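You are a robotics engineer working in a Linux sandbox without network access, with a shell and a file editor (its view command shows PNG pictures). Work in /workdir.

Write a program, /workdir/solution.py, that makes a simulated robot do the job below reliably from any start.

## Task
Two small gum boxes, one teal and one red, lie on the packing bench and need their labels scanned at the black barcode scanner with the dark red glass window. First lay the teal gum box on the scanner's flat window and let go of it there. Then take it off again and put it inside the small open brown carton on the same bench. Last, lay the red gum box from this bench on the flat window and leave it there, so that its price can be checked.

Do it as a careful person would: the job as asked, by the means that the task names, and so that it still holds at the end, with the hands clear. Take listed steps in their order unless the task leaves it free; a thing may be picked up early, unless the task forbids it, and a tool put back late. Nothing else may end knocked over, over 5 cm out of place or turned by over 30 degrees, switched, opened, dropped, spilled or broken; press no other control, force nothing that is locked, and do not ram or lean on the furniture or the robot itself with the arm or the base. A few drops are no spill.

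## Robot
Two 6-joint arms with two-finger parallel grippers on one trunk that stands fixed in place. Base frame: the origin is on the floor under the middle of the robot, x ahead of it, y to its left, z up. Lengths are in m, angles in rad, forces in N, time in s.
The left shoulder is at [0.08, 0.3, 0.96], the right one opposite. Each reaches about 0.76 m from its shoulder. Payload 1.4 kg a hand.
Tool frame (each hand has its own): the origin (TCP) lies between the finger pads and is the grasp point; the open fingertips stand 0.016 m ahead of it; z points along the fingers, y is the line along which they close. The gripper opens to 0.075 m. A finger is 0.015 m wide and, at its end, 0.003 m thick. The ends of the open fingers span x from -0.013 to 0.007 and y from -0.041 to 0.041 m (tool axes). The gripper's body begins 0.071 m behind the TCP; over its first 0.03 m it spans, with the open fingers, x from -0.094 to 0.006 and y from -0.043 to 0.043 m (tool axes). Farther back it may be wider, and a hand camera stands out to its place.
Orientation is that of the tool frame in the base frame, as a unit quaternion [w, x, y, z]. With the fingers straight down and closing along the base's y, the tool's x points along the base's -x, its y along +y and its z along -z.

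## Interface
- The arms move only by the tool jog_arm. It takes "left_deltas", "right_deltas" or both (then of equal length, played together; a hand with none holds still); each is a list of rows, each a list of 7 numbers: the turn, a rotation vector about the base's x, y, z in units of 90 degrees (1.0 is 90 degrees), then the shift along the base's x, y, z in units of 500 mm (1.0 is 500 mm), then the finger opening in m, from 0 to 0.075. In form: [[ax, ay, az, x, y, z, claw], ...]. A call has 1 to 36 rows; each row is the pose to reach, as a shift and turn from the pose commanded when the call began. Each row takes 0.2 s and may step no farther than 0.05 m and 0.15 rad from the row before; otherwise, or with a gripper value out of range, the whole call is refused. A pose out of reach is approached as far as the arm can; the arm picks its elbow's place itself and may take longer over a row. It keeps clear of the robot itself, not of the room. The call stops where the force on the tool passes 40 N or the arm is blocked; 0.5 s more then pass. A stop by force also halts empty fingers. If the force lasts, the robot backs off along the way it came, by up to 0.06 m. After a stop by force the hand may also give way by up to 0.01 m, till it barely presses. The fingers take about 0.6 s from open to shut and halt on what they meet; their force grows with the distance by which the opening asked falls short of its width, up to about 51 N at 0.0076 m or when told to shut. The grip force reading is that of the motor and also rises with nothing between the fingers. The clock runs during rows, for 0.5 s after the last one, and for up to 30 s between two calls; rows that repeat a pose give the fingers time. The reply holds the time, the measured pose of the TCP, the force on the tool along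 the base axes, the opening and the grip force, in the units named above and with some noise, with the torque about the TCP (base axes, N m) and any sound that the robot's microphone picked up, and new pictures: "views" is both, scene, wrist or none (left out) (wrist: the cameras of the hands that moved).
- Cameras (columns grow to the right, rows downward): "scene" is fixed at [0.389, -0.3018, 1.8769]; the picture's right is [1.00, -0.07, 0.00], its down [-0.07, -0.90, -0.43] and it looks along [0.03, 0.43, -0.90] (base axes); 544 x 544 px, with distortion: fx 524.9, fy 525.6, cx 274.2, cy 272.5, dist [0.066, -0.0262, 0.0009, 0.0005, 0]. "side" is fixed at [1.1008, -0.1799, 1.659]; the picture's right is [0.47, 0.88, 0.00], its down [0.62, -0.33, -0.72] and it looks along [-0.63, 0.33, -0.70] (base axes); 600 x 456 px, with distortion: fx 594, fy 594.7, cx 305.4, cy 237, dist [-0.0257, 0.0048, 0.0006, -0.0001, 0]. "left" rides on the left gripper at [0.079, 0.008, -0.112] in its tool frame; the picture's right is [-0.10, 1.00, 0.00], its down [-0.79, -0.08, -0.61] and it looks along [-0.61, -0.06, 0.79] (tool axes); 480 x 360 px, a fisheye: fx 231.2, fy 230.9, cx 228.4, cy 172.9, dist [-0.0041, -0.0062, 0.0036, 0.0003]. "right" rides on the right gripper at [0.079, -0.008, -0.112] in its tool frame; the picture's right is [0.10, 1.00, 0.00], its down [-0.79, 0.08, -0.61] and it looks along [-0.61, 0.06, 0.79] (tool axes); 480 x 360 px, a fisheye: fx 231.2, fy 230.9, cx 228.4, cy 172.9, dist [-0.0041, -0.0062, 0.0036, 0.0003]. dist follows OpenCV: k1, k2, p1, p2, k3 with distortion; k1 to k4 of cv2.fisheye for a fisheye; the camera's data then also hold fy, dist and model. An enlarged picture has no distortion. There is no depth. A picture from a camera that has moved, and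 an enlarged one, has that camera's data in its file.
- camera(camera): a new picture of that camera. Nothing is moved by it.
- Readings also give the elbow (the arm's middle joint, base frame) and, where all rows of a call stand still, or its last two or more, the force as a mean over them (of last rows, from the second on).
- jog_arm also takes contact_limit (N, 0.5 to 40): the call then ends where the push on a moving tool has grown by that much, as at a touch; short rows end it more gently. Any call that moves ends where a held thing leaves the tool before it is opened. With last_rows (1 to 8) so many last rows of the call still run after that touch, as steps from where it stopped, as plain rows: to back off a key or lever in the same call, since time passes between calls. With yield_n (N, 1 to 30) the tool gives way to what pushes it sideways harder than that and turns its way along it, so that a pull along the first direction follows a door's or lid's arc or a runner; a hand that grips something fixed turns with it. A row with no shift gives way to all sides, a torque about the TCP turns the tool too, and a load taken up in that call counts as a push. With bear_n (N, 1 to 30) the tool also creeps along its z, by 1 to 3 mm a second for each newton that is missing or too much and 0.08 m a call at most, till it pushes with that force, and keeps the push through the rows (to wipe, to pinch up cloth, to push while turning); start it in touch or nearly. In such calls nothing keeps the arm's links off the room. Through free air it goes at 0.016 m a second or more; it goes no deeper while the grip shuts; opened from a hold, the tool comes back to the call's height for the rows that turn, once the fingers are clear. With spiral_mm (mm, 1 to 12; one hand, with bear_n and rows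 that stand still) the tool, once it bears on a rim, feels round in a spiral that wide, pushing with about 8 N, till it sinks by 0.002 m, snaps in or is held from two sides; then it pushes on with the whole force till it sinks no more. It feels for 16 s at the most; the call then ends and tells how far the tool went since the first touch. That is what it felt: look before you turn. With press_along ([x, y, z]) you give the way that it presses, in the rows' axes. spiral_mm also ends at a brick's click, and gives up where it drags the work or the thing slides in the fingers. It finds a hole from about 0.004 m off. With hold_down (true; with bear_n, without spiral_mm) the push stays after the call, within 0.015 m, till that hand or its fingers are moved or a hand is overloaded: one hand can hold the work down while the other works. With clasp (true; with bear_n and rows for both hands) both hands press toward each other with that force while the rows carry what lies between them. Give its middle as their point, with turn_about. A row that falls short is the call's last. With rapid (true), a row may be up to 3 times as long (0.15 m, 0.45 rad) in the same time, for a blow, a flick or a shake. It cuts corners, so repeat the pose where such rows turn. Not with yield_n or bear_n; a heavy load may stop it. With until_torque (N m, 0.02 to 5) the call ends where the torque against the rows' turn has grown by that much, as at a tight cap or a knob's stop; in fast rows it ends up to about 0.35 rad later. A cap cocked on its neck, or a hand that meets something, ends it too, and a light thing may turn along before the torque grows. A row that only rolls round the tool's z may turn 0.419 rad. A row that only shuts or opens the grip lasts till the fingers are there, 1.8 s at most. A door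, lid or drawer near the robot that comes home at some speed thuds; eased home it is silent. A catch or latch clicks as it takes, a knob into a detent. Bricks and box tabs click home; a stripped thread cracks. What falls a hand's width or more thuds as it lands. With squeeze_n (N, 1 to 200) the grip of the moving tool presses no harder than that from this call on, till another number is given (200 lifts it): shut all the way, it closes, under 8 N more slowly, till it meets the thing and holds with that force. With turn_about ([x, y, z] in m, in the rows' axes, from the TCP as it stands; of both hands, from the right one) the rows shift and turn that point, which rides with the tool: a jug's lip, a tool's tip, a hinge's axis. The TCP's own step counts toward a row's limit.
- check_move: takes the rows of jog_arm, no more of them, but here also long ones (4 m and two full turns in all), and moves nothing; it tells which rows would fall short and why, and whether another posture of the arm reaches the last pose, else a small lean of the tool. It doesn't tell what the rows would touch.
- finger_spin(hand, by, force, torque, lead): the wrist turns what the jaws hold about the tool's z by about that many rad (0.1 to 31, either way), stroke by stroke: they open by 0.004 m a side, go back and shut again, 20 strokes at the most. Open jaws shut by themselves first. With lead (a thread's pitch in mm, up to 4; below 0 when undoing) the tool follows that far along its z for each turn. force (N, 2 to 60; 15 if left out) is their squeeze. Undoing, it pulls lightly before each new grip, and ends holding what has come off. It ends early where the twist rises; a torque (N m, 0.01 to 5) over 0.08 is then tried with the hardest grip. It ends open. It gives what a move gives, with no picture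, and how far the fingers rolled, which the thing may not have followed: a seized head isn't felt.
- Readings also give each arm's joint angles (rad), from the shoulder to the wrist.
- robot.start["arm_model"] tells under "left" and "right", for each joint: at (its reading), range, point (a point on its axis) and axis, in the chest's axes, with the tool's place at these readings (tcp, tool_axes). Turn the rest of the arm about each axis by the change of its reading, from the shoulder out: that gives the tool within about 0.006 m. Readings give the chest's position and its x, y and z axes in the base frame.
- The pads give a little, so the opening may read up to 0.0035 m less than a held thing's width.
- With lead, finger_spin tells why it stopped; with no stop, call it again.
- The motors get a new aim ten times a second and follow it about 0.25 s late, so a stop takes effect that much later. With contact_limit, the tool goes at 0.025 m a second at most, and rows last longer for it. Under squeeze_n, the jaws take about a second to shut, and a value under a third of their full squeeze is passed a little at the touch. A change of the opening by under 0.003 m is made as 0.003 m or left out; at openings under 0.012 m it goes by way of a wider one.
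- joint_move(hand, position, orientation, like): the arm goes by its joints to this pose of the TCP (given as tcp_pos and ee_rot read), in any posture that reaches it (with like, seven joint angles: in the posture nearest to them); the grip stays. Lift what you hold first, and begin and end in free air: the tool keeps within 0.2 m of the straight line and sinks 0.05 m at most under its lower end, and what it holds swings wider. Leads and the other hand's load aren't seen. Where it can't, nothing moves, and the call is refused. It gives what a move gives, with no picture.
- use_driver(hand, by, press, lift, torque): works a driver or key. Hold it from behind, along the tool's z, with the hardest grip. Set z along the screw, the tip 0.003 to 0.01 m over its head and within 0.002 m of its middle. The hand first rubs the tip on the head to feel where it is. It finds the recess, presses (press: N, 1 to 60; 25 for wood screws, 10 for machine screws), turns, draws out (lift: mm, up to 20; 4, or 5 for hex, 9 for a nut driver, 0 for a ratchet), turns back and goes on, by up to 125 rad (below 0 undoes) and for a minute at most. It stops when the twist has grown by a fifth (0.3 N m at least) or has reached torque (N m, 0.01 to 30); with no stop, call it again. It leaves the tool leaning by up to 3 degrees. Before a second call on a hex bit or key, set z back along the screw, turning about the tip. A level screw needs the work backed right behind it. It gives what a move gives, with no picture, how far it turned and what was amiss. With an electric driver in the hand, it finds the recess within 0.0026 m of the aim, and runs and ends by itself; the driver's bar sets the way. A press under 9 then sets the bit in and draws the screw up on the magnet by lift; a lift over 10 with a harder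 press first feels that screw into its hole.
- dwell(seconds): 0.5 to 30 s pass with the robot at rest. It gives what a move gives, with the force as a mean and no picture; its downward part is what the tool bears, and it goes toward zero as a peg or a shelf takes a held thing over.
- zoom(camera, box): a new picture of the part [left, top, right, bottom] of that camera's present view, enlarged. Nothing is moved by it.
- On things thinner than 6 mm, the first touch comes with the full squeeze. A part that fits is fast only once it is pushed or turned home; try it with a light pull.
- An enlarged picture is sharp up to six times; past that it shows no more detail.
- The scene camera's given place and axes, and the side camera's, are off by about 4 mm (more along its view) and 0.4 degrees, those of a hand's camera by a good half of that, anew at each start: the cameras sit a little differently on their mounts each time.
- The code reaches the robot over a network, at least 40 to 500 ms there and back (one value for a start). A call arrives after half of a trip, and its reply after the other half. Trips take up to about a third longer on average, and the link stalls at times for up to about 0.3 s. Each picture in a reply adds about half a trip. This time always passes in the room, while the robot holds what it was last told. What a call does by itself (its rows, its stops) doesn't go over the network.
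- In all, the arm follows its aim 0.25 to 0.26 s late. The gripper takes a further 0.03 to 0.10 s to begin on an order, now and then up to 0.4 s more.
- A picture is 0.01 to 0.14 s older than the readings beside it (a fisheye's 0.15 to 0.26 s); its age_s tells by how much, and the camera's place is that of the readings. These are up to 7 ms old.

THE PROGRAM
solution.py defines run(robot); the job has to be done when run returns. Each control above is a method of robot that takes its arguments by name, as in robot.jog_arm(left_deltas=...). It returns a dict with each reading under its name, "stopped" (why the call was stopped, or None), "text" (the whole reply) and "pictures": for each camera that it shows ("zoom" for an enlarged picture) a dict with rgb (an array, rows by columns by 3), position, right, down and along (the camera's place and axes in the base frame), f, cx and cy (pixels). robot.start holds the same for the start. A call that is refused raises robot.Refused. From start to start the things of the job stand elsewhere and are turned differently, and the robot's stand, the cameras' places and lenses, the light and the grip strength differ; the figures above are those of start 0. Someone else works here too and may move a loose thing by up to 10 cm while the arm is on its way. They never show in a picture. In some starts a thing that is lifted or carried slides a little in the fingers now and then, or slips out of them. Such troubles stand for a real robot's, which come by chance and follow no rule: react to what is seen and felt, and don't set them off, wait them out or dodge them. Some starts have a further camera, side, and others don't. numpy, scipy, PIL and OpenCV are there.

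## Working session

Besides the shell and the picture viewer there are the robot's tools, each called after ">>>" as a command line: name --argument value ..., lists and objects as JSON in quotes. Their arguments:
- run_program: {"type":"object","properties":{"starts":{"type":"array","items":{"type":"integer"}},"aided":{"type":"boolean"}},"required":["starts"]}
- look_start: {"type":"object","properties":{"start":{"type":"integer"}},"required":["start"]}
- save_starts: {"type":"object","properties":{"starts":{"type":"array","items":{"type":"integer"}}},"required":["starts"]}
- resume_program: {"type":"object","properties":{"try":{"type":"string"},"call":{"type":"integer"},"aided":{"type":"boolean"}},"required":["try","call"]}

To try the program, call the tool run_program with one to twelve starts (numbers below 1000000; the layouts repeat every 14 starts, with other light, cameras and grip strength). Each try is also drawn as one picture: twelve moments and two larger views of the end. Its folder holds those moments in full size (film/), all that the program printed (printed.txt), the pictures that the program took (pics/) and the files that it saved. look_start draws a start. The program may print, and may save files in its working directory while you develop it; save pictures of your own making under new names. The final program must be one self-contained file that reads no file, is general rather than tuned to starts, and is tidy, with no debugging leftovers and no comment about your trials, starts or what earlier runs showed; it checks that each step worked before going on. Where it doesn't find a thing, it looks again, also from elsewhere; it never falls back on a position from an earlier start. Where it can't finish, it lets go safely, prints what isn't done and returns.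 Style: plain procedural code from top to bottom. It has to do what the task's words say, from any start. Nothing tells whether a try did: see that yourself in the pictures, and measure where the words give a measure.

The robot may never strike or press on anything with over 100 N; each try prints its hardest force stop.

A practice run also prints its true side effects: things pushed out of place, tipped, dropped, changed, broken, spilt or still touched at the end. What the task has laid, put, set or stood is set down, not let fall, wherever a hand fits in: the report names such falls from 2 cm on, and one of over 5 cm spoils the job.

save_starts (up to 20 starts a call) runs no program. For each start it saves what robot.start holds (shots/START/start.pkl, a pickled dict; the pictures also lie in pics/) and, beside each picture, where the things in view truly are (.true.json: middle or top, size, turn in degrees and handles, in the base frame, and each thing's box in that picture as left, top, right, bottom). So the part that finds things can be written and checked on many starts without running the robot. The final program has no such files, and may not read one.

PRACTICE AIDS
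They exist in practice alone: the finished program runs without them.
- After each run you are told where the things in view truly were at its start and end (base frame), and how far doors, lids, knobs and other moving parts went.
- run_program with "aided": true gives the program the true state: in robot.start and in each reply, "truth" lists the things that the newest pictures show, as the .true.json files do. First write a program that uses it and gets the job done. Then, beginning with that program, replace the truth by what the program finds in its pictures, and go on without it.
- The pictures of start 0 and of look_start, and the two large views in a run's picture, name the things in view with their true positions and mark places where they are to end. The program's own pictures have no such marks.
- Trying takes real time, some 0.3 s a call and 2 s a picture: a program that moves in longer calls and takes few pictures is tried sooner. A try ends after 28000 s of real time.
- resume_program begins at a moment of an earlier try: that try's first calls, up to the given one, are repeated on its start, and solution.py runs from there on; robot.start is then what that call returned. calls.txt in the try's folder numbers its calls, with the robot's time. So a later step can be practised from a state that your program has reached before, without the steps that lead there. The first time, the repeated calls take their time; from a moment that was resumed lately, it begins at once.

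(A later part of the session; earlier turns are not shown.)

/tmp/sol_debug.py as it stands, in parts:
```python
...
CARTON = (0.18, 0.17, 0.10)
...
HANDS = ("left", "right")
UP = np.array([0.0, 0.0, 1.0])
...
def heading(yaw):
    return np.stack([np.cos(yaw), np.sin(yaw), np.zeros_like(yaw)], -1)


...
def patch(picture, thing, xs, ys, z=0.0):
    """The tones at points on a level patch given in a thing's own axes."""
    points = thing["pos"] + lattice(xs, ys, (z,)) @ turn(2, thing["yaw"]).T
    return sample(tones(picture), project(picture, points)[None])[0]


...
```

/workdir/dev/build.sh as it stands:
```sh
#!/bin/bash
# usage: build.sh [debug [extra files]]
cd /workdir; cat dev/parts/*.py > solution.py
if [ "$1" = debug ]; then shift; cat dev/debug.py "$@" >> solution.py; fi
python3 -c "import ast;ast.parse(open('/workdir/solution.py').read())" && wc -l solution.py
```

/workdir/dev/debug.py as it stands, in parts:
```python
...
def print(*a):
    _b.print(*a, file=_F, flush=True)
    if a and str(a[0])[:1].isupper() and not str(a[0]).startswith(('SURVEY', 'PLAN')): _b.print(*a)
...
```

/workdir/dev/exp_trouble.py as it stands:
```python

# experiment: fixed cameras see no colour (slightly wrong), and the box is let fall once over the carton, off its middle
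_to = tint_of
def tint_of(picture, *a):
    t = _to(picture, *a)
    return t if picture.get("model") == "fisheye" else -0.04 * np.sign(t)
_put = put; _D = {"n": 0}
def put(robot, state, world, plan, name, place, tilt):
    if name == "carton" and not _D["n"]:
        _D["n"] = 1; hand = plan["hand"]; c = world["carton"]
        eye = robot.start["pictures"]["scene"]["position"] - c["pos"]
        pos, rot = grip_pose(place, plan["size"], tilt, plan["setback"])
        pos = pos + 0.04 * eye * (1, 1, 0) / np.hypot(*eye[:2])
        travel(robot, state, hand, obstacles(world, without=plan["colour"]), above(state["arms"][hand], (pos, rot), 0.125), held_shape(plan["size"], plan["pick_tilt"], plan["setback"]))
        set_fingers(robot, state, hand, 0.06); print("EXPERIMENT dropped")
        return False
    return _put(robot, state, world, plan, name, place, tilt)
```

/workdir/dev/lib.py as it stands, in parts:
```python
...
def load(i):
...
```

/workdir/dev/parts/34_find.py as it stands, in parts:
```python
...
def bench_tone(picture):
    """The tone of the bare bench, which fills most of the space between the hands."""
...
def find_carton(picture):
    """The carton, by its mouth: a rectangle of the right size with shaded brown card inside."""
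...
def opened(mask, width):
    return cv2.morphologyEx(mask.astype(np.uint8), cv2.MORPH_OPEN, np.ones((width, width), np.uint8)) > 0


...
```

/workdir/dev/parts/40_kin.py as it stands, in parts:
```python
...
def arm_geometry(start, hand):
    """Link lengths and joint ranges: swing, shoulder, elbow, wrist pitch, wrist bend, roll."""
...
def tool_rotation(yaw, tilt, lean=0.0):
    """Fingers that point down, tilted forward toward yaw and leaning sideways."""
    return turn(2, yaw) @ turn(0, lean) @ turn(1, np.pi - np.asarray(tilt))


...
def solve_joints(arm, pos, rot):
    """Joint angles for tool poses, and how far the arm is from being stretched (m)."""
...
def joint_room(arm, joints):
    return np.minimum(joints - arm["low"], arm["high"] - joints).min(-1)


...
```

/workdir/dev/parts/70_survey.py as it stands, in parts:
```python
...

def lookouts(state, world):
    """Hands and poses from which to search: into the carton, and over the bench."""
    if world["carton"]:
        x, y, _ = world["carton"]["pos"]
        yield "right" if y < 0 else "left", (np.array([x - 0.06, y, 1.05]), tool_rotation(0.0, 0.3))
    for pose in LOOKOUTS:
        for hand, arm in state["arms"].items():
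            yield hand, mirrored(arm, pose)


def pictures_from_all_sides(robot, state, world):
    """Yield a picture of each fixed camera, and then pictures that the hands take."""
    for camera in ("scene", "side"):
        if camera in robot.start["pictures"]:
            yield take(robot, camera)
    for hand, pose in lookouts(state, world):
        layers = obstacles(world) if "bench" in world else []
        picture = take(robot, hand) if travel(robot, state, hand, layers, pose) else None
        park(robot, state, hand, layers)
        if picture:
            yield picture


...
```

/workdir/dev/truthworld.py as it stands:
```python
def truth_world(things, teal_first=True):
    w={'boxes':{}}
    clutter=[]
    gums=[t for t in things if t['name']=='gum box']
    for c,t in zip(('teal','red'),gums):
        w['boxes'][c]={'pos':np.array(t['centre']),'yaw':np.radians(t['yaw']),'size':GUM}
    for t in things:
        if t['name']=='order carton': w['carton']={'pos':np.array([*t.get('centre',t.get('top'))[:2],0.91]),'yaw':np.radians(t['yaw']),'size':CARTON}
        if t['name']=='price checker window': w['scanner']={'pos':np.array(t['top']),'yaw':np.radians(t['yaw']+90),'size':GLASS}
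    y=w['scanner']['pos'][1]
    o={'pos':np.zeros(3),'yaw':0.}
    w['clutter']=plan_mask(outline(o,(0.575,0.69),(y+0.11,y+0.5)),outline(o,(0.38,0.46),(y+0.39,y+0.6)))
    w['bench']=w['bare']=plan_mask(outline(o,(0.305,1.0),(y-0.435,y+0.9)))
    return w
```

```bash
cd /workdir && cat dev/lib.py && cat > /tmp/t2.py <<'E'
exec(open('/workdir/dev/lib.py').read())
for lay in range(14):
    d,w=load(lay);state={'arms':{h:arm_geometry(d,h) for h in HANDS},'offset':{}}
    c=w['carton']['pos']*(1,1,0)
    hand='right' if c[1]<0 else 'left';arm=state['arms'][hand]
    out=c-arm['base'];yaw=np.arctan2(out[1],out[0])
    s=f"{lay} {hand} {c[:2].round(2)} r={np.hypot(*out[:2]):.2f} |"
    for back,z,tilt in ((0.0,1.02,0.3),(0.03,1.02,0.3),(0.0,1.02,0.45),(0.03,1.02,0.45),(0.0,1.02,0.6),(0.03,1.02,0.6)):
        pose=(c-back*heading(yaw)+z*UP,tool_rotation(yaw,tilt))
        j,sp=solve_joints(arm,*pose)
        s+=f" ({sp:.3f},{joint_room(arm,j):.2f})"
    print(s)
E
dev/build.sh && python3 /tmp/t2.py
```

```text
import glob,pickle,json,time,os,sys
for f in sorted(glob.glob('/workdir/dev/parts/*.py')): exec(compile(open(f).read(),f,'exec'))
exec(open('/workdir/dev/truthworld.py').read())
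np.set_printoptions(precision=3,suppress=True,linewidth=200)
def load(i):
    d=pickle.load(open(f'/workdir/shots/{i}/start.pkl','rb'))
    seen={}
    for c in d['pictures']:
        for t in json.load(open(f'/workdir/shots/{i}/pics/000_{c}.true.json'))['things']:
            seen[(t['name'],tuple(t.get('centre',t.get('top',[0]))))]=t
    T=list(seen.values())
    g=sorted([t for t in T if t['name']=='gum box'],key=lambda t:t['centre'][0])
    return d,truth_world(g+[t for t in T if t['name']!='gum box'])
def montage(ims,n,path='/workdir/pics/a.png'):
    H=max(i.shape[0] for i in ims);W=max(i.shape[1] for i in ims)
    m=np.zeros((H*((len(ims)+n-1)//n),W*n,3),np.uint8)
    for k,i in enumerate(ims): m[k//n*H:k//n*H+i.shape[0],k%n*W:k%n*W+i.shape[1]]=i
    cv2.imwrite(path,m[...,::-1])
def label(im,s):
    im=np.ascontiguousarray(im);cv2.putText(im,str(s),(3,14),0,0.5,(0,0,0),3);cv2.putText(im,str(s),(3,14),0,0.5,(255,255,0),1);return im
1168 solution.py
0 right [ 0.53 -0.04] r=0.54 | (-0.061,-0.05) (-0.036,-0.08) (-0.027,0.07) (-0.002,0.04) (0.008,0.39) (0.033,0.54)
1 right [ 0.46 -0.07] r=0.46 | (0.002,-0.03) (0.026,0.16) (0.035,0.37) (0.058,0.44) (0.070,0.65) (0.093,0.69)
2 right [ 0.57 -0.13] r=0.53 | (-0.054,-0.06) (-0.029,-0.09) (-0.020,0.07) (0.005,0.17) (0.015,0.45) (0.040,0.57)
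3 right [ 0.55 -0.07] r=0.54 | (-0.063,-0.05) (-0.037,-0.08) (-0.029,0.08) (-0.004,0.04) (0.007,0.38) (0.032,0.54)
4 right [ 0.44 -0.27] r=0.39 | (0.064,0.28) (0.086,0.32) (0.095,0.50) (0.116,0.52) (0.128,0.72) (0.148,0.64)
5 right [ 0.42 -0.17] r=0.38 | (0.065,0.29) (0.087,0.32) (0.096,0.51) (0.117,0.52) (0.129,0.72) (0.149,0.63)
6 right [ 0.52 -0.04] r=0.53 | (-0.051,-0.06) (-0.026,-0.09) (-0.017,0.06) (0.008,0.21) (0.019,0.47) (0.043,0.58)
7 right [ 0.55 -0.14] r=0.52 | (-0.041,-0.07) (-0.016,-0.11) (-0.007,0.05) (0.018,0.28) (0.028,0.52) (0.053,0.61)
8 right [ 0.48 -0.06] r=0.49 | (-0.016,-0.11) (0.008,0.04) (0.017,0.28) (0.041,0.39) (0.052,0.61) (0.075,0.66)
9 right [ 0.39 -0.16] r=0.36 | (0.084,0.32) (0.105,0.34) (0.114,0.52) (0.134,0.52) (0.146,0.65) (0.165,0.54)
10 right [ 0.51 -0.13] r=0.48 | (-0.014,-0.11) (0.010,0.06) (0.019,0.29) (0.043,0.40) (0.054,0.61) (0.077,0.67)
11 right [ 0.45 -0.16] r=0.42 | (0.040,0.22) (0.063,0.28) (0.072,0.47) (0.094,0.50) (0.106,0.71) (0.127,0.72)
12 right [ 0.52 -0.09] r=0.50 | (-0.030,-0.09) (-0.006,-0.12) (0.003,0.15) (0.027,0.34) (0.038,0.56) (0.062,0.63)
13 right [ 0.45 -0.14] r=0.42 | (0.038,0.21) (0.061,0.27) (0.070,0.46) (0.092,0.50) (0.104,0.70) (0.125,0.72)
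```

```bash
cd /workdir && python3 - <<'E'
p='dev/parts/70_survey.py'
s=open(p).read()
a=s.index('def lookouts(');b=s.index('def pictures_from_all_sides')
s=s[:a]+s[b:]
open(p,'w').write(s)
E
grep -n "def pictures_from_all_sides" -A16 dev/good_023.py
```

```text
892:def pictures_from_all_sides(robot, state, world):
893-    """Yield a picture of each fixed camera, and then pictures that the hands take over the bench."""
894-    for camera in ("scene", "side"):
895-        if camera in robot.start["pictures"]:
896-            yield take(robot, camera)
897-    for pose in LOOKOUTS:
898-        for hand, arm in state["arms"].items():
899-            layers = obstacles(world) if "bench" in world else []
900-            picture = take(robot, hand) if travel(robot, state, hand, layers, mirrored(arm, pose)) else None
901-            park(robot, state, hand, layers)
902-            if picture:
903-                yield picture
904-
905-
906-def name_boxes(found, known):
907-    """Tell teal from red by the tint and, since glare can wash that out, by where each was last."""
908-    def redness(box):
```

```bash
cd /workdir && python3 - <<'E'
p='dev/parts/70_survey.py'
s=open(p).read()
g=open('dev/good_023.py').read()
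new=g[g.index('def pictures_from_all_sides'):g.index('def name_boxes')]
a=s.index('def pictures_from_all_sides');b=s.index('def name_boxes')
open(p,'w').write(s[:a]+new+s[b:])
E
dev/build.sh && diff solution.py dev/good_023.py && echo same && dev/build.sh debug dev/exp_trouble.py; cat dev/debug.py | head -80; cat dev/show.sh
```

```text
1159 solution.py
same
1217 solution.py


# ================= development tail (not part of the final program)
import pickle as _pk, time as _time
np.set_printoptions(precision=3, suppress=True, linewidth=220)
_LOG = []
import builtins as _b
_F = open('dbg.txt', 'w')
def print(*a):
    _b.print(*a, file=_F, flush=True)
    if a and str(a[0])[:1].isupper() and not str(a[0]).startswith(('SURVEY', 'PLAN')): _b.print(*a)
_T = {"truth": []}
def _mm(v): return np.rint(np.asarray(v) * 1000).astype(int)
def _box(b): return None if b is None else f"{_mm(b['pos'])} {np.degrees(wrap(b['yaw'])):.0f} h{b['size'][-1]} s{b.get('support', 0):.2f} t{b.get('tint', 0):.2f}" + (f" slant {np.degrees(Rotation.from_matrix(b['slant']).as_rotvec()).round(1)}" if 'slant' in b else '') + (' laid' if b.get('certain') else '') + (f" SLOPE {np.degrees(b['slope']).round()}" if 'slope' in b else '')
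def _tr(): return ' | '.join(f"{t['name'][:3]} {_mm(t.get('centre', t.get('top')))} {t['yaw']:.0f}/{t.get('tilt', 0):.0f}" for t in _T['truth'] if t['name'] in ('gum box', 'order carton'))
def _wrap(name, after):
    f = globals()[name]
    def g(*a, **k):
        r = f(*a, **k); after(r, *a, **k); return r
    globals()[name] = g
def take(robot, camera):
    r = robot.camera(camera=camera); _T['truth'] = r.get('truth', [])
    _LOG.append({'cam': camera, 'pic': r['pictures'][camera], 'truth': _T['truth'], 't': r.get('t')})
    return r['pictures'][camera]
def _a_jog(r, robot, state, hand, poses, **k):
    rep = state['reply']; p, R = read_pose(rep, hand); a, A = state['aim'][hand]
    print(f"      t={rep['t']:.0f} {hand[0]} n={len(poses)} aim {_mm(a)} err {_mm(p - a)} z {p[2]*1000:.1f} rot {np.degrees(Rotation.from_matrix(R @ A.T).as_rotvec()).round(0)} F {np.round(rep[hand + '_ft_force'])} w {rep[hand + '_grip_width']*1000:.1f} f {rep[hand + '_finger_force']:.0f}" + (' TEXT ' + str(rep['stopped']) + str([v for k, v in rep.items() if 'reach' in k or 'sound' in k]) if rep['stopped'] or 'reach' in rep['text'] or 'sound' in rep['text'] or 'heard' in rep['text'] else ''))
_wrap('jog', _a_jog)
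_wrap('survey', lambda r, robot, state, world, colour: print(f"SURVEY #{len(_LOG)-1}", r, *(f"\n   {k}: {_box(v)}" for k, v in (('scanner', world['scanner']), ('carton', world['carton']), *world['boxes'].items())), '\n   truth', _tr()))
_wrap('plan_transfer', lambda p, *a: print('PLAN', p and f"{p['colour']} {p['hand']} {p['source']}->{p['target']} cost {p['cost']:.1f} s {p['setback']} pick {np.degrees(wrap(p['pick'][3])):.0f}/{np.degrees(p['pick_tilt']):.0f} prsl {np.degrees(p['pick'][4:]).round()} put {_mm(p['put'][:3])} {np.degrees(wrap(p['put'][3])):.0f}/{np.degrees(p['put_tilt']):.0f}"))
def _a_look(r, robot, state, hand, thing, *more):
    tcp = read_pose(state['reply'], hand)[0]
    _LOG[-1].setdefault('looks', []).append((tcp, thing, r))
    print(f"   LOOK #{len(_LOG)-1} {_box(r)} shift {_mm(r['pos'] - thing['pos'])} {np.degrees(wrap(r['yaw'] - thing['yaw'])):.0f}  truth {_tr()}")
_wrap('close_look', _a_look)
for _n in ('pick', 'lower', 'put'): _wrap(_n, lambda r, *a, _n=_n: print('  ', _n.upper(), r))
_run = run
def run(robot):
    try: _run(robot)
    finally: _pk.dump(_LOG, open('log.pkl', 'wb'))
_wrap('enlarged', lambda r, *a: _LOG.append({'cam': 'zoom', 'pic': r, 'truth': _T['truth']}))
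#!/bin/bash
# compact view of a debug log
grep -vE "^      t=|^   scanner:|^   carton:|^SURVEY|LOWER True|PICK True|PUT True" /workdir/runs/$1*/dbg.txt | sed 's/ *|\? *ord \[[^]]*\] [-0-9\/]*//g; s/slant \[[^]]*\] //; s/; the commanded.*//; s/gum //g' | cut -c1-170
```

>>> run_program --starts '[212,213,214,215,216,217]' --aided true

```text
start 212: the program ran to its end; ended at 423 s after 182 calls; force stops 0; side effects: none; picture: runs/025_start212/film.png
truly, at the start (base frame, m): gum box middle [0.384, 0.138, 0.875], turned -124.0 degrees; price checker window top [0.772, 0.185, 0.9], turned -86.0 degrees; order carton top [0.566, -0.133, 0.863], turned -167.0 degrees; gum box middle [0.525, 0.196, 0.875], turned 100.0 degrees; order carton middle [0.566, -0.133, 0.91], turned -167.0 degrees; turkish delight box middle [0.63, 0.38, 0.88], turned -90.0 degrees; biscuit pack middle [0.42, 0.65, 0.891], turned -90.0 degrees; turkish delight box middle [0.63, 0.58, 0.88], turned -90.0 degrees; date coder power switch middle [0.803, 0.41, 0.886], turned to 0.0 degrees (shut 0.0, open 90.0)
truly, at the end (base frame, m): gum box middle [0.551, -0.131, 0.879], turned -170.0 degrees; price checker window top [0.772, 0.185, 0.9], turned -86.0 degrees; order carton top [0.563, -0.133, 0.863], turned -166.0 degrees; gum box middle [0.765, 0.193, 0.915], turned 176.0 degrees; biscuit pack middle [0.42, 0.65, 0.891], turned -90.0 degrees; turkish delight box middle [0.63, 0.38, 0.88], turned -90.0 degrees; turkish delight box middle [0.63, 0.58, 0.88], turned -90.0 degrees
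truly, parts that move: date coder power switch turns from 0 (shut) to 90 (open) degrees: 0 at the start, 0 to 0 on the way, 0 at the end; tape feeder tape roll turns from 0 (shut) to 360 (open) degrees: 0 at the start, 0 to 0 on the way, 0 at the end; date coder lever turns from 42 (shut) to -3 (open) degrees: 42 at the start, 42 to 42 on the way, 42 at the end; tape feeder lever turns from 0 (shut) to 70 (open) degrees: -0 at the start, -0 to -0 on the way, -0 at the end
The teal box is not where it was seen.
This is not the teal box.
The teal box lies on the scanner.
The left hand stopped: stopped in row 7 (left hand): the held thing left the tool; the commanded pose is now the measured one
EXPERIMENT dropped
This is not the teal box.
This is not the teal box.
The teal box is not where it was seen.
The teal box lies in the carton.
The red box lies on the scanner.

start 213: the program ran to its end; ended at 377 s after 112 calls; force stops 0; side effects: none; picture: runs/025_start213/film.png
truly, at the start (base frame, m): gum box middle [0.338, 0.059, 0.875], turned 65.0 degrees; price checker window top [0.772, 0.285, 0.9], turned -86.0 degrees; order carton top [0.55, -0.067, 0.863], turned -157.0 degrees; gum box middle [0.487, 0.186, 0.875], turned -62.0 degrees; order carton middle [0.55, -0.067, 0.91], turned -157.0 degrees; turkish delight box middle [0.63, 0.48, 0.88], turned -90.0 degrees; turkish delight box middle [0.63, 0.68, 0.88], turned -90.0 degrees; biscuit pack middle [0.42, 0.75, 0.891], turned -90.0 degrees
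truly, at the end (base frame, m): gum box middle [0.498, -0.056, 0.884], turned 112.0 degrees; price checker window top [0.772, 0.285, 0.9], turned -86.0 degrees; order carton top [0.55, -0.067, 0.863], turned -157.0 degrees; gum box middle [0.487, 0.186, 0.875], turned -62.0 degrees; biscuit pack middle [0.42, 0.75, 0.891], turned -90.0 degrees; turkish delight box middle [0.63, 0.48, 0.88], turned -90.0 degrees
truly, parts that move: date coder power switch turns from 0 (shut) to 90 (open) degrees: 0 at the start, 0 to 0 on the way, 0 at the end; tape feeder tape roll turns from 0 (shut) to 360 (open) degrees: 0 at the start, 0 to 0 on the way, 0 at the end; tape feeder lever turns from 0 (shut) to 70 (open) degrees: -0 at the start, -0 to -0 on the way, -0 at the end; date coder lever turns from 42 (shut) to -3 (open) degrees: 42 at the start, 42 to 42 on the way, 42 at the end
This is not the teal box.
The teal box lies on the scanner.
The left hand stopped: stopped in row 11 (left hand): the held thing left the tool; the commanded pose is now the measured one
EXPERIMENT dropped
The teal box is not where it was seen.
The teal box is not where it was seen.
The teal box is not where it was seen.
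The teal box is not where it was seen.
The teal box is not where it was seen.
The teal box is not where it was seen.
The teal box is not where it was seen.
The teal box is not where it was seen.
Not done: teal box to the carton, red box to the scanner

start 214: the program ran to its end; ended at 489 s after 190 calls; force stops 0; side effects: none; picture: runs/025_start214/film.png
truly, at the start (base frame, m): gum box middle [0.402, -0.066, 0.875], turned 46.0 degrees; price checker window top [0.772, 0.085, 0.9], turned -86.0 degrees; order carton top [0.444, -0.267, 0.863], turned -84.0 degrees; gum box middle [0.532, -0.068, 0.875], turned 77.0 degrees; biscuit pack middle [0.42, 0.55, 0.891], turned -90.0 degrees; order carton middle [0.444, -0.267, 0.91], turned -84.0 degrees; turkish delight box middle [0.63, 0.28, 0.88], turned -90.0 degrees; turkish delight box middle [0.63, 0.48, 0.88], turned -90.0 degrees
truly, at the end (base frame, m): gum box middle [0.442, -0.217, 0.879], turned -85.0 degrees; price checker window top [0.772, 0.085, 0.9], turned -86.0 degrees; order carton top [0.44, -0.253, 0.863], turned -83.0 degrees; gum box middle [0.764, 0.094, 0.915], turned 164.0 degrees; biscuit pack middle [0.42, 0.55, 0.891], turned -90.0 degrees; order carton middle [0.44, -0.253, 0.91], turned -83.0 degrees; turkish delight box middle [0.63, 0.48, 0.88], turned -90.0 degrees; turkish delight box middle [0.63, 0.28, 0.88], turned -90.0 degrees
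truly, parts that move: date coder power switch turns from 0 (shut) to 90 (open) degrees: 0 at the start, 0 to 0 on the way, 0 at the end; date coder lever turns from 42 (shut) to -3 (open) degrees: 42 at the start, 42 to 42 on the way, 42 at the end; tape feeder tape roll turns from 0 (shut) to 360 (open) degrees: 0 at the start, 0 to 0 on the way, 0 at the end; tape feeder lever turns from 0 (shut) to 70 (open) degrees: -0 at the start, -0 to -0 on the way, -0 at the end
The teal box is not where it was seen.
This is not the teal box.
The teal box is not where it was seen.
The teal box is not where it was seen.
The teal box lies on the scanner.
EXPERIMENT dropped
The teal box is not where it was seen.
The teal box lies in the carton.
The red box lies on the scanner.

start 215: the program ran to its end; ended at 320 s after 149 calls; force stops 0; side effects: none; picture: runs/025_start215/film.png
truly, at the start (base frame, m): gum box middle [0.351, 0.134, 0.875], turned 72.0 degrees; price checker window top [0.772, 0.185, 0.9], turned -86.0 degrees; order carton top [0.42, -0.169, 0.863], turned -72.0 degrees; gum box middle [0.537, 0.053, 0.875], turned -37.0 degrees; turkish delight box middle [0.63, 0.38, 0.88], turned -90.0 degrees; order carton middle [0.42, -0.169, 0.91], turned -72.0 degrees; biscuit pack middle [0.42, 0.65, 0.891], turned -90.0 degrees; turkish delight box middle [0.63, 0.58, 0.88], turned -90.0 degrees; date coder power switch middle [0.803, 0.41, 0.886], turned to 0.0 degrees (shut 0.0, open 90.0)
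truly, at the end (base frame, m): gum box middle [0.425, -0.164, 0.879], turned 19.0 degrees; price checker window top [0.772, 0.185, 0.9], turned -86.0 degrees; order carton top [0.421, -0.169, 0.863], turned -72.0 degrees; gum box middle [0.769, 0.196, 0.915], turned -4.0 degrees; biscuit pack middle [0.42, 0.65, 0.891], turned -90.0 degrees; order carton middle [0.421, -0.169, 0.91], turned -72.0 degrees; turkish delight box middle [0.63, 0.38, 0.88], turned -90.0 degrees; turkish delight box middle [0.63, 0.58, 0.88], turned -90.0 degrees; hazelnut spread tub middle [0.42, 0.85, 0.88], turned -90.0 degrees
truly, parts that move: date coder power switch turns from 0 (shut) to 90 (open) degrees: 0 at the start, 0 to 0 on the way, 0 at the end; tape feeder tape roll turns from 0 (shut) to 360 (open) degrees: 0 at the start, 0 to 0 on the way, 0 at the end; date coder lever turns from 42 (shut) to -3 (open) degrees: 42 at the start, 42 to 42 on the way, 42 at the end; tape feeder lever turns from 0 (shut) to 70 (open) degrees: -0 at the start, -0 to -0 on the way, -0 at the end
This is not the teal box.
The teal box lies on the scanner.
EXPERIMENT dropped
The teal box lies in the carton.
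The left hand stopped: stopped in row 7 (left hand): the held thing left the tool; the commanded pose is now the measured one
The red box lies on the scanner.

start 216: the program ran to its end; ended at 329 s after 127 calls; force stops 0; side effects: none; picture: runs/025_start216/film.png
truly, at the start (base frame, m): gum box middle [0.35, 0.166, 0.875], turned -74.0 degrees; price checker window top [0.772, 0.285, 0.9], turned -86.0 degrees; order carton top [0.519, -0.037, 0.863], turned -129.0 degrees; gum box middle [0.486, 0.288, 0.875], turned 70.0 degrees; order carton middle [0.519, -0.037, 0.91], turned -129.0 degrees; turkish delight box middle [0.63, 0.48, 0.88], turned -90.0 degrees; turkish delight box middle [0.63, 0.68, 0.88], turned -90.0 degrees; biscuit pack middle [0.42, 0.75, 0.891], turned -90.0 degrees
truly, at the end (base frame, m): gum box middle [0.51, -0.073, 0.879], turned -132.0 degrees; price checker window top [0.772, 0.285, 0.9], turned -86.0 degrees; order carton top [0.519, -0.037, 0.863], turned -129.0 degrees; gum box middle [0.486, 0.288, 0.875], turned 70.0 degrees; biscuit pack middle [0.42, 0.75, 0.891], turned -90.0 degrees; turkish delight box middle [0.63, 0.48, 0.88], turned -90.0 degrees
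truly, parts that move: date coder power switch turns from 0 (shut) to 90 (open) degrees: 0 at the start, 0 to 0 on the way, 0 at the end; tape feeder tape roll turns from 0 (shut) to 360 (open) degrees: 0 at the start, 0 to 0 on the way, 0 at the end; date coder lever turns from 42 (shut) to -3 (open) degrees: 42 at the start, 42 to 42 on the way, 42 at the end; tape feeder lever turns from 0 (shut) to 70 (open) degrees: -0 at the start, -0 to -0 on the way, -0 at the end
This is not the teal box.
The teal box lies on the scanner.
EXPERIMENT dropped
The teal box is not where it was seen.
The teal box is not where it was seen.
The teal box is not where it was seen.
The teal box is not where it was seen.
The teal box is not where it was seen.
The teal box is not where it was seen.
The teal box is not where it was seen.
The teal box is not where it was seen.
Not done: teal box to the carton, red box to the scanner

start 217: the program ran to its end; ended at 332 s after 145 calls; force stops 0; side effects: none; picture: runs/025_start217/film.png
truly, at the start (base frame, m): gum box middle [0.432, 0.138, 0.875], turned -3.0 degrees; price checker window top [0.772, 0.185, 0.9], turned -86.0 degrees; order carton top [0.551, -0.139, 0.863], turned -102.0 degrees; gum box middle [0.586, 0.141, 0.875], turned -35.0 degrees; order carton middle [0.551, -0.139, 0.91], turned -102.0 degrees; turkish delight box middle [0.63, 0.38, 0.88], turned -90.0 degrees; biscuit pack middle [0.42, 0.65, 0.891], turned -90.0 degrees; turkish delight box middle [0.63, 0.58, 0.88], turned -90.0 degrees; date coder power switch middle [0.803, 0.41, 0.886], turned to 0.0 degrees (shut 0.0, open 90.0)
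truly, at the end (base frame, m): gum box middle [0.555, -0.142, 0.879], turned 1.0 degrees; price checker window top [0.772, 0.185, 0.9], turned -86.0 degrees; order carton top [0.551, -0.14, 0.863], turned -102.0 degrees; gum box middle [0.771, 0.185, 0.915], turned -8.0 degrees; biscuit pack middle [0.42, 0.65, 0.891], turned -90.0 degrees; turkish delight box middle [0.63, 0.38, 0.88], turned -90.0 degrees; turkish delight box middle [0.63, 0.58, 0.88], turned -90.0 degrees; hazelnut spread tub middle [0.42, 0.85, 0.88], turned -90.0 degrees
truly, parts that move: date coder power switch turns from 0 (shut) to 90 (open) degrees: 0 at the start, 0 to 0 on the way, 0 at the end; tape feeder tape roll turns from 0 (shut) to 360 (open) degrees: 0 at the start, 0 to 0 on the way, 0 at the end; date coder lever turns from 42 (shut) to -3 (open) degrees: 42 at the start, 42 to 42 on the way, 42 at the end; tape feeder lever turns from 0 (shut) to 70 (open) degrees: -0 at the start, -0 to -0 on the way, -0 at the end
This is not the teal box.
The teal box lies on the scanner.
EXPERIMENT dropped
The teal box lies in the carton.
The red box lies on the scanner.
```

```bash
cd /workdir && for s in 213 216; do echo == $s; dev/show.sh 025_start$s | awk '/EXPERIMENT/{f=1} f' | head -40; done; echo == 214;  dev/show.sh 025_start214 | awk '/EXPERIMENT/{f=1} f' | head -40;  echo == 212;  dev/show.sh 025_start212 | awk '/EXPERIMENT/{f=1} f' | head -50
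```

```text
== 213
EXPERIMENT dropped
   teal: [493 -56 883] 114 h0.04 s0.96 t0.04 
   red: [480 186 875] 117 h0.03 s0.80 t-0.04 
   truth [498 -56 884] 112/90 | [487 186 875] -62/0
PLAN teal left carton->carton cost 12.4 s 0.012 pick -66/44 prsl [-0. -0.  8.  8.] put [544 -66 883] -66/44
   LOOK #14 [498 -57 880] 113 h0.03 s0.31 t0.32 shift [-2 -1  0] -0  truth [498 -56 884] 112/90 | [487 186 875] -62/0
The teal box is not where it was seen.
   PICK False
   teal: [493 -56 883] 114 h0.04 s0.96 t0.04 
   red: [481 186 875] 117 h0.03 s0.80 t-0.04 
   truth [498 -56 884] 112/90 | [487 186 875] -62/0
PLAN teal left carton->carton cost 12.4 s 0.012 pick -66/44 prsl [-0. -0.  8.  8.] put [544 -66 883] -66/44
   LOOK #17 [501 -55 880] 112 h0.03 s0.29 t0.29 shift [1 1 0] -2  truth [498 -56 884] 112/90 | [487 186 875] -62/0
The teal box is not where it was seen.
   PICK False
   teal: [493 -56 883] 114 h0.04 s0.96 t0.04 
   red: [481 186 875] 117 h0.03 s0.80 t-0.04 
   truth [498 -56 884] 112/90 | [487 186 875] -62/0
PLAN teal left carton->carton cost 12.4 s 0.012 pick -66/44 prsl [-0. -0.  8.  8.] put [544 -66 883] -66/44
   LOOK #20 [498 -56 880] 113 h0.03 s0.28 t0.30 shift [-1  0 -1] -1  truth [498 -56 884] 112/90 | [487 186 875] -62/0
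The teal box is not where it was seen.
   PICK False
   teal: [493 -56 883] 113 h0.04 s0.96 t0.04 
   red: [481 186 875] 117 h0.03 s0.80 t-0.04 
   truth [498 -56 884] 112/90 | [487 186 875] -62/0
PLAN teal left carton->carton cost 12.4 s 0.012 pick -67/44 prsl [-0. -0.  8.  8.] put [544 -66 883] -66/44
   LOOK #23 [493 -57 880] 112 h0.03 s0.29 t0.29 shift [-7 -2  0] -1  truth [498 -56 884] 112/90 | [487 186 875] -62/0
The teal box is not where it was seen.
   PICK False
   teal: [493 -56 883] 113 h0.04 s0.96 t0.04 
   red: [481 186 875] 117 h0.03 s0.80 t-0.04 
   truth [498 -56 884] 112/90 | [487 186 875] -62/0
PLAN teal left carton->carton cost 12.4 s 0.012 pick -67/44 prsl [-0. -0.  8.  8.] put [544 -66 883] -66/44
   LOOK #26 [498 -57 880] 113 h0.03 s0.30 t0.30 shift [-2 -1  0] -0  truth [498 -56 884] 112/90 | [487 186 875] -62/0
The teal box is not where it was seen.
   PICK False
   teal: [493 -56 883] 114 h0.04 s0.96 t0.04 
   red: [481 186 875] 117 h0.03 s0.80 t-0.04 
   truth [498 -56 884] 112/90 | [487 186 875] -62/0
PLAN teal left carton->carton cost 12.4 s 0.012 pick -66/44 prsl [-0. -0.  8.  8.] put [544 -65 883] -66/44
== 216
EXPERIMENT dropped
   teal: [509 -71 878] 47 h0.03 s0.95 t0.04 
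   red: [484 294 875] 72 h0.03 s0.91 t-0.04 
   truth [510 -73 879] -132/0 | [486 288 875] 70/0
PLAN teal right carton->carton cost 5.3 s 0.0 pick 47/16 prsl [ 0.  0.  0. -8.] put [505 -51 878] 51/16
   LOOK #15 [527 -58 879] 47 h0.03 s0.47 t0.24 shift [14 21  1] -0  truth [510 -73 879] -132/0 | [486 288 875] 70/0
The teal box is not where it was seen.
   PICK False
   teal: [509 -71 878] 47 h0.03 s0.95 t0.04 
   red: [484 294 875] 72 h0.03 s0.91 t-0.04 
   truth [510 -73 879] -132/0 | [486 288 875] 70/0
PLAN teal right carton->carton cost 5.3 s 0.0 pick 47/16 prsl [ 0.  0.  0. -8.] put [505 -51 878] 51/16
   LOOK #18 [527 -59 879] 47 h0.03 s0.47 t0.24 shift [15 21  1] -1  truth [510 -73 879] -132/0 | [486 288 875] 70/0
The teal box is not where it was seen.
   PICK False
   teal: [509 -71 878] 47 h0.03 s0.95 t0.04 
   red: [484 294 875] 72 h0.03 s0.91 t-0.04 
   truth [510 -73 879] -132/0 | [486 288 875] 70/0
PLAN teal right carton->carton cost 5.3 s 0.0 pick 47/16 prsl [ 0.  0.  0. -8.] put [505 -51 878] 51/16
   LOOK #21 [528 -56 880] 47 h0.03 s0.47 t-0.26 shift [16 24  2] -0  truth [510 -73 879] -132/0 | [486 288 875] 70/0
The teal box is not where it was seen.
   PICK False
   teal: [509 -71 878] 47 h0.03 s0.95 t0.04 
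   red: [484 294 875] 72 h0.03 s0.91 t-0.04 
   truth [510 -73 879] -132/0 | [486 288 875] 70/0
PLAN teal right carton->carton cost 5.3 s 0.0 pick 47/16 prsl [ 0.  0.  0. -8.] put [506 -51 878] 51/16
   LOOK #24 [527 -57 879] 47 h0.03 s0.46 t-0.25 shift [14 22  2] -0  truth [510 -73 879] -132/0 | [486 288 875] 70/0
The teal box is not where it was seen.
   PICK False
   teal: [509 -71 878] 48 h0.03 s0.95 t0.04 
   red: [483 295 875] 71 h0.03 s0.92 t-0.04 
   truth [510 -73 879] -132/0 | [486 288 875] 70/0
PLAN teal right carton->carton cost 5.3 s 0.0 pick 48/16 prsl [ 0.  0.  0. -8.] put [505 -52 878] 51/16
   LOOK #27 [529 -57 880] 47 h0.03 s0.47 t-0.26 shift [16 23  2] -0  truth [510 -73 879] -132/0 | [486 288 875] 70/0
The teal box is not where it was seen.
   PICK False
   teal: [509 -71 878] 48 h0.03 s0.95 t0.04 
   red: [484 294 875] 72 h0.03 s0.91 t-0.04 
   truth [510 -73 879] -132/0 | [486 288 875] 70/0
PLAN teal right carton->carton cost 5.2 s 0.012 pick 48/16 prsl [ 0.  0.  0. -8.] put [505 -51 878] 51/16
== 214
EXPERIMENT dropped
   teal: [ 417 -209  884] 6 h0.03 s0.88 t0.04 SLOPE [-9. -7.] 
   red: [541 -52 875] 76 h0.03 s0.86 t-0.04 
   truth [ 408 -225  879] 5/0 | [532 -68 875] 77/0
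PLAN teal right carton->carton cost 9.1 s 0.012 pick 6/8 prsl [-9. -7.  0. -8.] put [ 442 -250  878] 6/8
   LOOK #25 [ 432 -224  877] 7 h0.03 s0.62 t-0.30 SLOPE [-9. -7.] shift [20 -4 -5] 1  truth [ 408 -225  879] 5/0 | [532 -68 875] 77/0
The teal box is not where it was seen.
   PICK False
   teal: [ 419 -209  878] 4 h0.03 s0.92 t0.04 
   red: [541 -52 875] 76 h0.03 s0.86 t-0.04 
   truth [ 408 -225  879] 5/0 | [532 -68 875] 77/0
PLAN teal right carton->carton cost 13.3 s 0.0 pick 4/8 prsl [  0.   0. -16.   8.] put [ 451 -239  878] -84/8
   LOOK #28 [ 416 -221  877] 6 h0.03 s0.67 t0.23 shift [ 3 -1  1] 2  truth [ 408 -225  879] 5/0 | [532 -68 875] 77/0
   LOOK #29 [ 435 -219  881] 7 h0.03 s0.66 t-0.65 shift [19  2  5] 0  truth [ 408 -225  879] 5/0 | [532 -68 875] 77/0
   LOOK #30 [ 444 -257  953] 99 h0.1 s0.78 t0.27 shift [-2  3 -5] 3  truth [ 446 -218  984] -87/20 | [532 -68 875] 77/0
   LOOK #31 [ 435 -211  872] -83 h0.03 s0.92 t-0.21 shift [-8 36  0] 1  truth [ 442 -217  879] -85/0 | [532 -68 875] 77/0
   teal: [ 452 -201  878] 96 h0.03 s0.92 t-0.04 
   red: [541 -52 875] 76 h0.03 s0.86 t-0.04 
   truth [ 442 -217  879] -85/0 | [532 -68 875] 77/0
The teal box lies in the carton.
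PLAN red left bench->scanner cost 8.4 s 0.024 pick -104/52 prsl [-0. -0.  8.  8.] put [775 116 915] -15/64
   LOOK #34 [534 -73 876] 76 h0.03 s0.96 t1.21 shift [ 4 -1 -3] -0  truth [ 442 -217  879] -85/0 | [532 -68 875] 77/0
   LOOK #35 [534 -73 876] 76 h0.03 s0.96 t1.21 shift [0 0 1] -0  truth [ 442 -217  879] -85/0 | [532 -68 875] 77/0
   LOOK #36 [765  92 921] -15 h0.03 s0.95 t1.00 shift [ 4 -4 -2] 0  truth [ 442 -217  879] -85/0 | [764  94 915] 164/0
   teal: [ 452 -199  878] 96 h0.03 s0.92 t-0.04 
   red: [775 110 915] 164 h0.03 s0.92 t-0.04 
   truth [ 442 -217  879] -85/0 | [764  94 915] 164/0
The red box lies on the scanner.
== 212
EXPERIMENT dropped
   teal: [ 534 -107  888] 22 h0.03 s0.97 t0.04 SLOPE [-16.  -6.] 
   red: [465 156 875] 96 h0.03 s0.90 t-0.04 
   truth [ 530 -114  879] -160/0 | [464 147 875] 98/0
PLAN teal right carton->carton cost 10.8 s 0.0 pick 22/16 prsl [-16.  -6.   0.   8.] put [ 548 -130  878] 13/16
   LOOK #21 [ 532 -118  877] 24 h0.03 s0.89 t0.30 SLOPE [-16.  -6.] shift [ -1  -9 -11] 2  truth [ 530 -114  879] -160/0 | [464 147 875] 98/0
This is not the teal box.
   PICK False
   teal: [465 156 875] 96 h0.03 s0.90 t-0.04 
   red: [ 534 -107  887] 22 h0.03 s0.97 t0.04 SLOPE [-15.  -6.] 
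   truth [ 530 -114  879] -160/0 | [464 147 875] 98/0
PLAN teal left bench->bench cost 14.0 s 0.0 pick -84/8 prsl [-0. -0.  0.  0.] put [460  80 875] 15/8
   LOOK #24 [465 147 873] 97 h0.03 s0.94 t0.93 shift [-1 -4  0] 2  truth [ 530 -114  879] -160/0 | [464 147 875] 98/0
This is not the teal box.
   PICK False
   teal: [ 533 -107  886] 22 h0.03 s0.96 t0.04 SLOPE [-13.  -6.] 
   red: [465 156 875] 96 h0.03 s0.90 t-0.04 
   truth [ 530 -114  879] -160/0 | [464 147 875] 98/0
PLAN teal right carton->carton cost 11.3 s 0.012 pick 22/8 prsl [-13.  -6.  -8.   8.] put [ 548 -130  878] 13/16
   LOOK #27 [ 549 -111  881] 19 h0.03 s0.48 t-0.47 SLOPE [-13.  -6.] shift [16 -1 -5] -3  truth [ 530 -114  879] -160/0 | [464 147 875] 98/0
The teal box is not where it was seen.
   PICK False
   teal: [ 534 -107  888] 22 h0.03 s0.97 t0.04 SLOPE [-16.  -5.] 
   red: [465 156 875] 96 h0.03 s0.90 t-0.04 
   truth [ 530 -114  879] -160/0 | [464 147 875] 98/0
PLAN teal right carton->carton cost 10.8 s 0.012 pick 22/8 prsl [-16.  -5.  -8.   8.] put [ 548 -130  878] 13/16
   LOOK #30 [ 528 -113  877] 24 h0.03 s0.63 t0.31 SLOPE [-16.  -5.] shift [ -5  -4 -11] 1  truth [ 530 -114  879] -160/0 | [464 147 875] 98/0
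   LOOK #31 [ 529 -117  877] 26 h0.03 s0.52 t0.31 SLOPE [-16.  -5.] shift [ 1 -3 -1] 2  truth [ 530 -114  879] -160/0 | [464 147 875] 98/0
   LOOK #32 [ 566 -130  958] 17 h0.1 s0.87 t0.30 shift [ 0 -2 -2] 3  truth [ 550 -129 1007] -169/6 | [464 147 875] 98/0
   LOOK #33 [ 560 -126  881] 14 h0.03 s0.62 t-0.49 shift [14  8  5] 1  truth [ 551 -131  879] -170/0 | [464 147 875] 98/0
   teal: [ 554 -125  878] 11 h0.03 s0.95 t0.04 
   red: [465 156 875] 96 h0.03 s0.90 t-0.04 
   truth [ 551 -131  879] -170/0 | [464 147 875] 98/0
The teal box lies in the carton.
PLAN red left bench->scanner cost 3.3 s 0.024 pick -84/48 prsl [-0. -0.  0.  0.] put [769 199 915] -5/61
   LOOK #35 [465 143 871] 97 h0.03 s0.95 t1.13 shift [ 0 -8 -2] 1  truth [ 551 -131  879] -170/0 | [464 147 875] 98/0
   LOOK #36 [466 143 872] 97 h0.03 s0.95 t1.14 shift [1 0 0] 1  truth [ 551 -131  879] -170/0 | [464 147 875] 98/0
   LOOK #37 [772 191 911] -5 h0.03 s0.94 t1.04 shift [ 4 -2 -1] 0  truth [ 551 -131  879] -170/0 | [765 193 915] 176/0
   teal: [ 554 -125  878] 11 h0.03 s0.95 t0.04 
   red: [769 203 915] 176 h0.03 s0.95 t-0.04 
   truth [ 551 -131  879] -170/0 | [765 193 915] 176/0
The red box lies on the scanner.
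```

```bash
cd /workdir && ls runs | sed 's/_.*//' | uniq -c | tr '\n' ' '; echo; python3 - <<'E'
import glob,re,numpy as np
for f in sorted(glob.glob('/workdir/runs/*/dbg.txt')):
    L=open(f).read().split('\n'); plan=None; pick=None; last=None; tp=None
    for i,l in enumerate(L):
        if l.startswith('PLAN'): plan=l
        m=re.match(r'\s+t=(\d+) (\w) n=(\d+) aim \[([^\]]*)\]',l)
        if m: last=np.array(m[4].split(),int); t=int(m[1])
        if 'PICK True' in l: pick=last; tp=t
        if m and 'left the tool' in l:
            print(f.split('/')[3], plan.split()[1:4], 'picked',pick,'lost',last,'dist',None if pick is None else int(np.linalg.norm(pick-last)),'dt',None if tp is None else t-tp, 'put',re.search(r'put (\[[^\]]*\])',plan)[1])
E
```

```text
      1 002       1 003       1 004       1 008       6 009       8 010      12 011      12 012       1 013       1 014       1 015       1 016       1 017       1 018       1 019       1 020       1 021       3 022      12 023      12 024       6 025 
016_start28 ['red', 'left', 'bench->scanner'] picked [637 237 949] lost [510 262 930] dist 130 dt 57 put [758 323 915]
020_start40 ['teal', 'left', 'scanner->bench'] picked [471 364 938] lost [761 241 953] dist 315 dt 54 put [400  80 875]
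024_start206 ['teal', 'left', 'bench->scanner'] picked None lost [355 124 934] dist None dt None put [760 190 915]
024_start206 ['teal', 'left', 'scanner->bench'] picked [350 127 937] lost [740 182 971] dist 395 dt 58 put [360  20 875]
024_start207 ['red', 'left', 'bench->scanner'] picked [397  44 943] lost [542  89 930] dist 152 dt 64 put [764 196 915]
025_start212 ['teal', 'left', 'scanner->bench'] picked [748 193 976] lost [629  84 967] dist 161 dt 3 put [420  40 875]
025_start213 ['teal', 'left', 'scanner->bench'] picked [736 280 991] lost [545 120 968] dist 250 dt 3 put [400  80 875]
025_start215 ['red', 'left', 'bench->scanner'] picked [521  63 948] lost [657 120 980] dist 150 dt 4 put [760 190 915]
```

```bash
cd /workdir && python3 - <<'E'
import glob,re,numpy as np,collections
T=collections.defaultdict(list)
for f in sorted(glob.glob('/workdir/runs/02[0-4]*/dbg.txt')+glob.glob('/workdir/runs/01[5-9]*/dbg.txt')):
    picked=False
    for l in open(f):
        if l.startswith('PLAN') and 'None' not in l: p=l.split(); col=p[1]; src=p[3].split('->')[0]; picked=False
        if 'PICK' in l: picked=True
        m=re.search(r'LOOK #\d+ \[[^\]]*\] \S+ h(\S+) s(\S+) t(\S+)',l)
        if m and not picked and float(m[2])>0.72: T[col,src].append(float(m[3]))
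for k,v in T.items(): print(k,len(v),np.percentile(v,[0,2,10,50,90,98,100]).round(2))
E
```

```text
('teal', 'bench') 88 [-0.73 -0.72 -0.63 -0.56 -0.49 -0.38 -0.16]
('teal', 'scanner') 43 [-0.66 -0.65 -0.6  -0.53 -0.49 -0.47 -0.46]
('red', 'bench') 45 [0.58 0.63 1.04 1.14 1.21 1.35 1.39]
```

```bash
cd /workdir && cat > /tmp/t3.py <<'E'
exec(open('/workdir/dev/lib.py').read())
def stats(pic,c):
    xs,ys=(np.arange(-s/2+0.012,s/2-0.011,0.004) for s in CARTON[:2])
    t=(patch(pic,c,xs,ys)-bench_tone(pic)).reshape(len(xs),len(ys),3)
    return [int(opened(t[...,2]>th,3).sum()) for th in (0.1,0.15,0.2,0.25,0.3)], np.percentile(t[...,2],[50,99]).round(2)
E=[];F=[]
for i in range(80):
    d,w=load(i);pic=d['pictures']['scene']
    # skip hands in view
    c=find_carton(pic)
    if c: E.append((i,*stats(pic,c)))
for f in sorted(glob.glob('/workdir/runs/02[45]*/log.pkl')+glob.glob('/workdir/runs/01[12]*/log.pkl')):
    L=[e for e in pickle.load(open(f,'rb')) if e['cam']=='scene']
    for e,out in ((L[0],E),(L[-1],F)):
        c=find_carton(e['pic'])
        if c: out.append((f.split('/')[3],*stats(e['pic'],c)))
print('empty');[print(e) for e in E if e[1][1]>0]
print('full');[print(e) for e in F]
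E
python3 /tmp/t3.py
```

```text
empty
full
('011_start10', [201, 163, 101, 0, 0], array([-0.01,  0.22]))
('011_start14', [201, 190, 156, 36, 0], array([-0.01,  0.25]))
('011_start15', [187, 155, 102, 0, 0], array([-0.02,  0.21]))
('011_start16', [195, 175, 136, 0, 0], array([-0.03,  0.25]))
('011_start17', [0, 0, 0, 0, 0], array([-0.03,  0.01]))
('011_start18', [178, 155, 129, 81, 0], array([-0.03,  0.28]))
('011_start19', [177, 156, 115, 24, 0], array([-0.01,  0.26]))
('011_start20', [214, 200, 176, 134, 118], array([0.01, 0.34]))
('011_start21', [182, 153, 130, 0, 0], array([-0.  ,  0.24]))
('011_start22', [210, 203, 188, 163, 0], array([0.  , 0.29]))
('011_start23', [183, 176, 137, 0, 0], array([-0.03,  0.23]))
('011_start24', [211, 196, 173, 0, 0], array([-0.02,  0.24]))
('012_start28', [0, 0, 0, 0, 0], array([-0.02,  0.03]))
('012_start29', [0, 0, 0, 0, 0], array([-0.04,  0.  ]))
('012_start30', [0, 0, 0, 0, 0], array([-0.01,  0.03]))
('012_start31', [0, 0, 0, 0, 0], array([-0.02,  0.03]))
('012_start33', [0, 0, 0, 0, 0], array([-0.01,  0.03]))
('012_start34', [0, 0, 0, 0, 0], array([-0.01,  0.04]))
('012_start35', [0, 0, 0, 0, 0], array([-0.02,  0.02]))
('012_start36', [0, 0, 0, 0, 0], array([-0.02,  0.03]))
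('012_start38', [0, 0, 0, 0, 0], array([-0.04,  0.01]))
('012_start39', [0, 0, 0, 0, 0], array([-0.03,  0.02]))
('012_start40', [0, 0, 0, 0, 0], array([-0.04,  0.01]))
('012_start41', [0, 0, 0, 0, 0], array([-0.04,  0.01]))
('024_start200', [198, 165, 111, 0, 0], array([-0.02,  0.21]))
('024_start201', [189, 168, 119, 72, 0], array([-0.02,  0.29]))
('024_start202', [189, 157, 141, 108, 0], array([-0.01,  0.27]))
('024_start203', [193, 157, 120, 79, 0], array([-0.01,  0.28]))
('024_start204', [203, 182, 135, 0, 0], array([-0.01,  0.22]))
('024_start205', [179, 155, 82, 0, 0], array([-0.01,  0.21]))
('024_start206', [186, 168, 99, 0, 0], array([-0.01,  0.22]))
('024_start207', [195, 187, 179, 138, 46], array([-0.02,  0.31]))
('024_start208', [189, 143, 111, 0, 0], array([-0.04,  0.23]))
('024_start209', [169, 139, 99, 0, 0], array([-0.02,  0.22]))
('024_start210', [179, 156, 139, 114, 0], array([-0.01,  0.28]))
('024_start211', [207, 174, 131, 106, 0], array([0.  , 0.28]))
('025_start212', [184, 172, 124, 105, 0], array([0.  , 0.27]))
('025_start213', [122, 104, 91, 0, 0], array([-0.03,  0.24]))
('025_start214', [202, 192, 174, 162, 44], array([-0.02,  0.3 ]))
('025_start215', [216, 190, 171, 0, 0], array([0.01, 0.24]))
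('025_start216', [207, 196, 185, 165, 0], array([0.  , 0.27]))
('025_start217', [185, 161, 127, 0, 0], array([-0.01,  0.24]))
```

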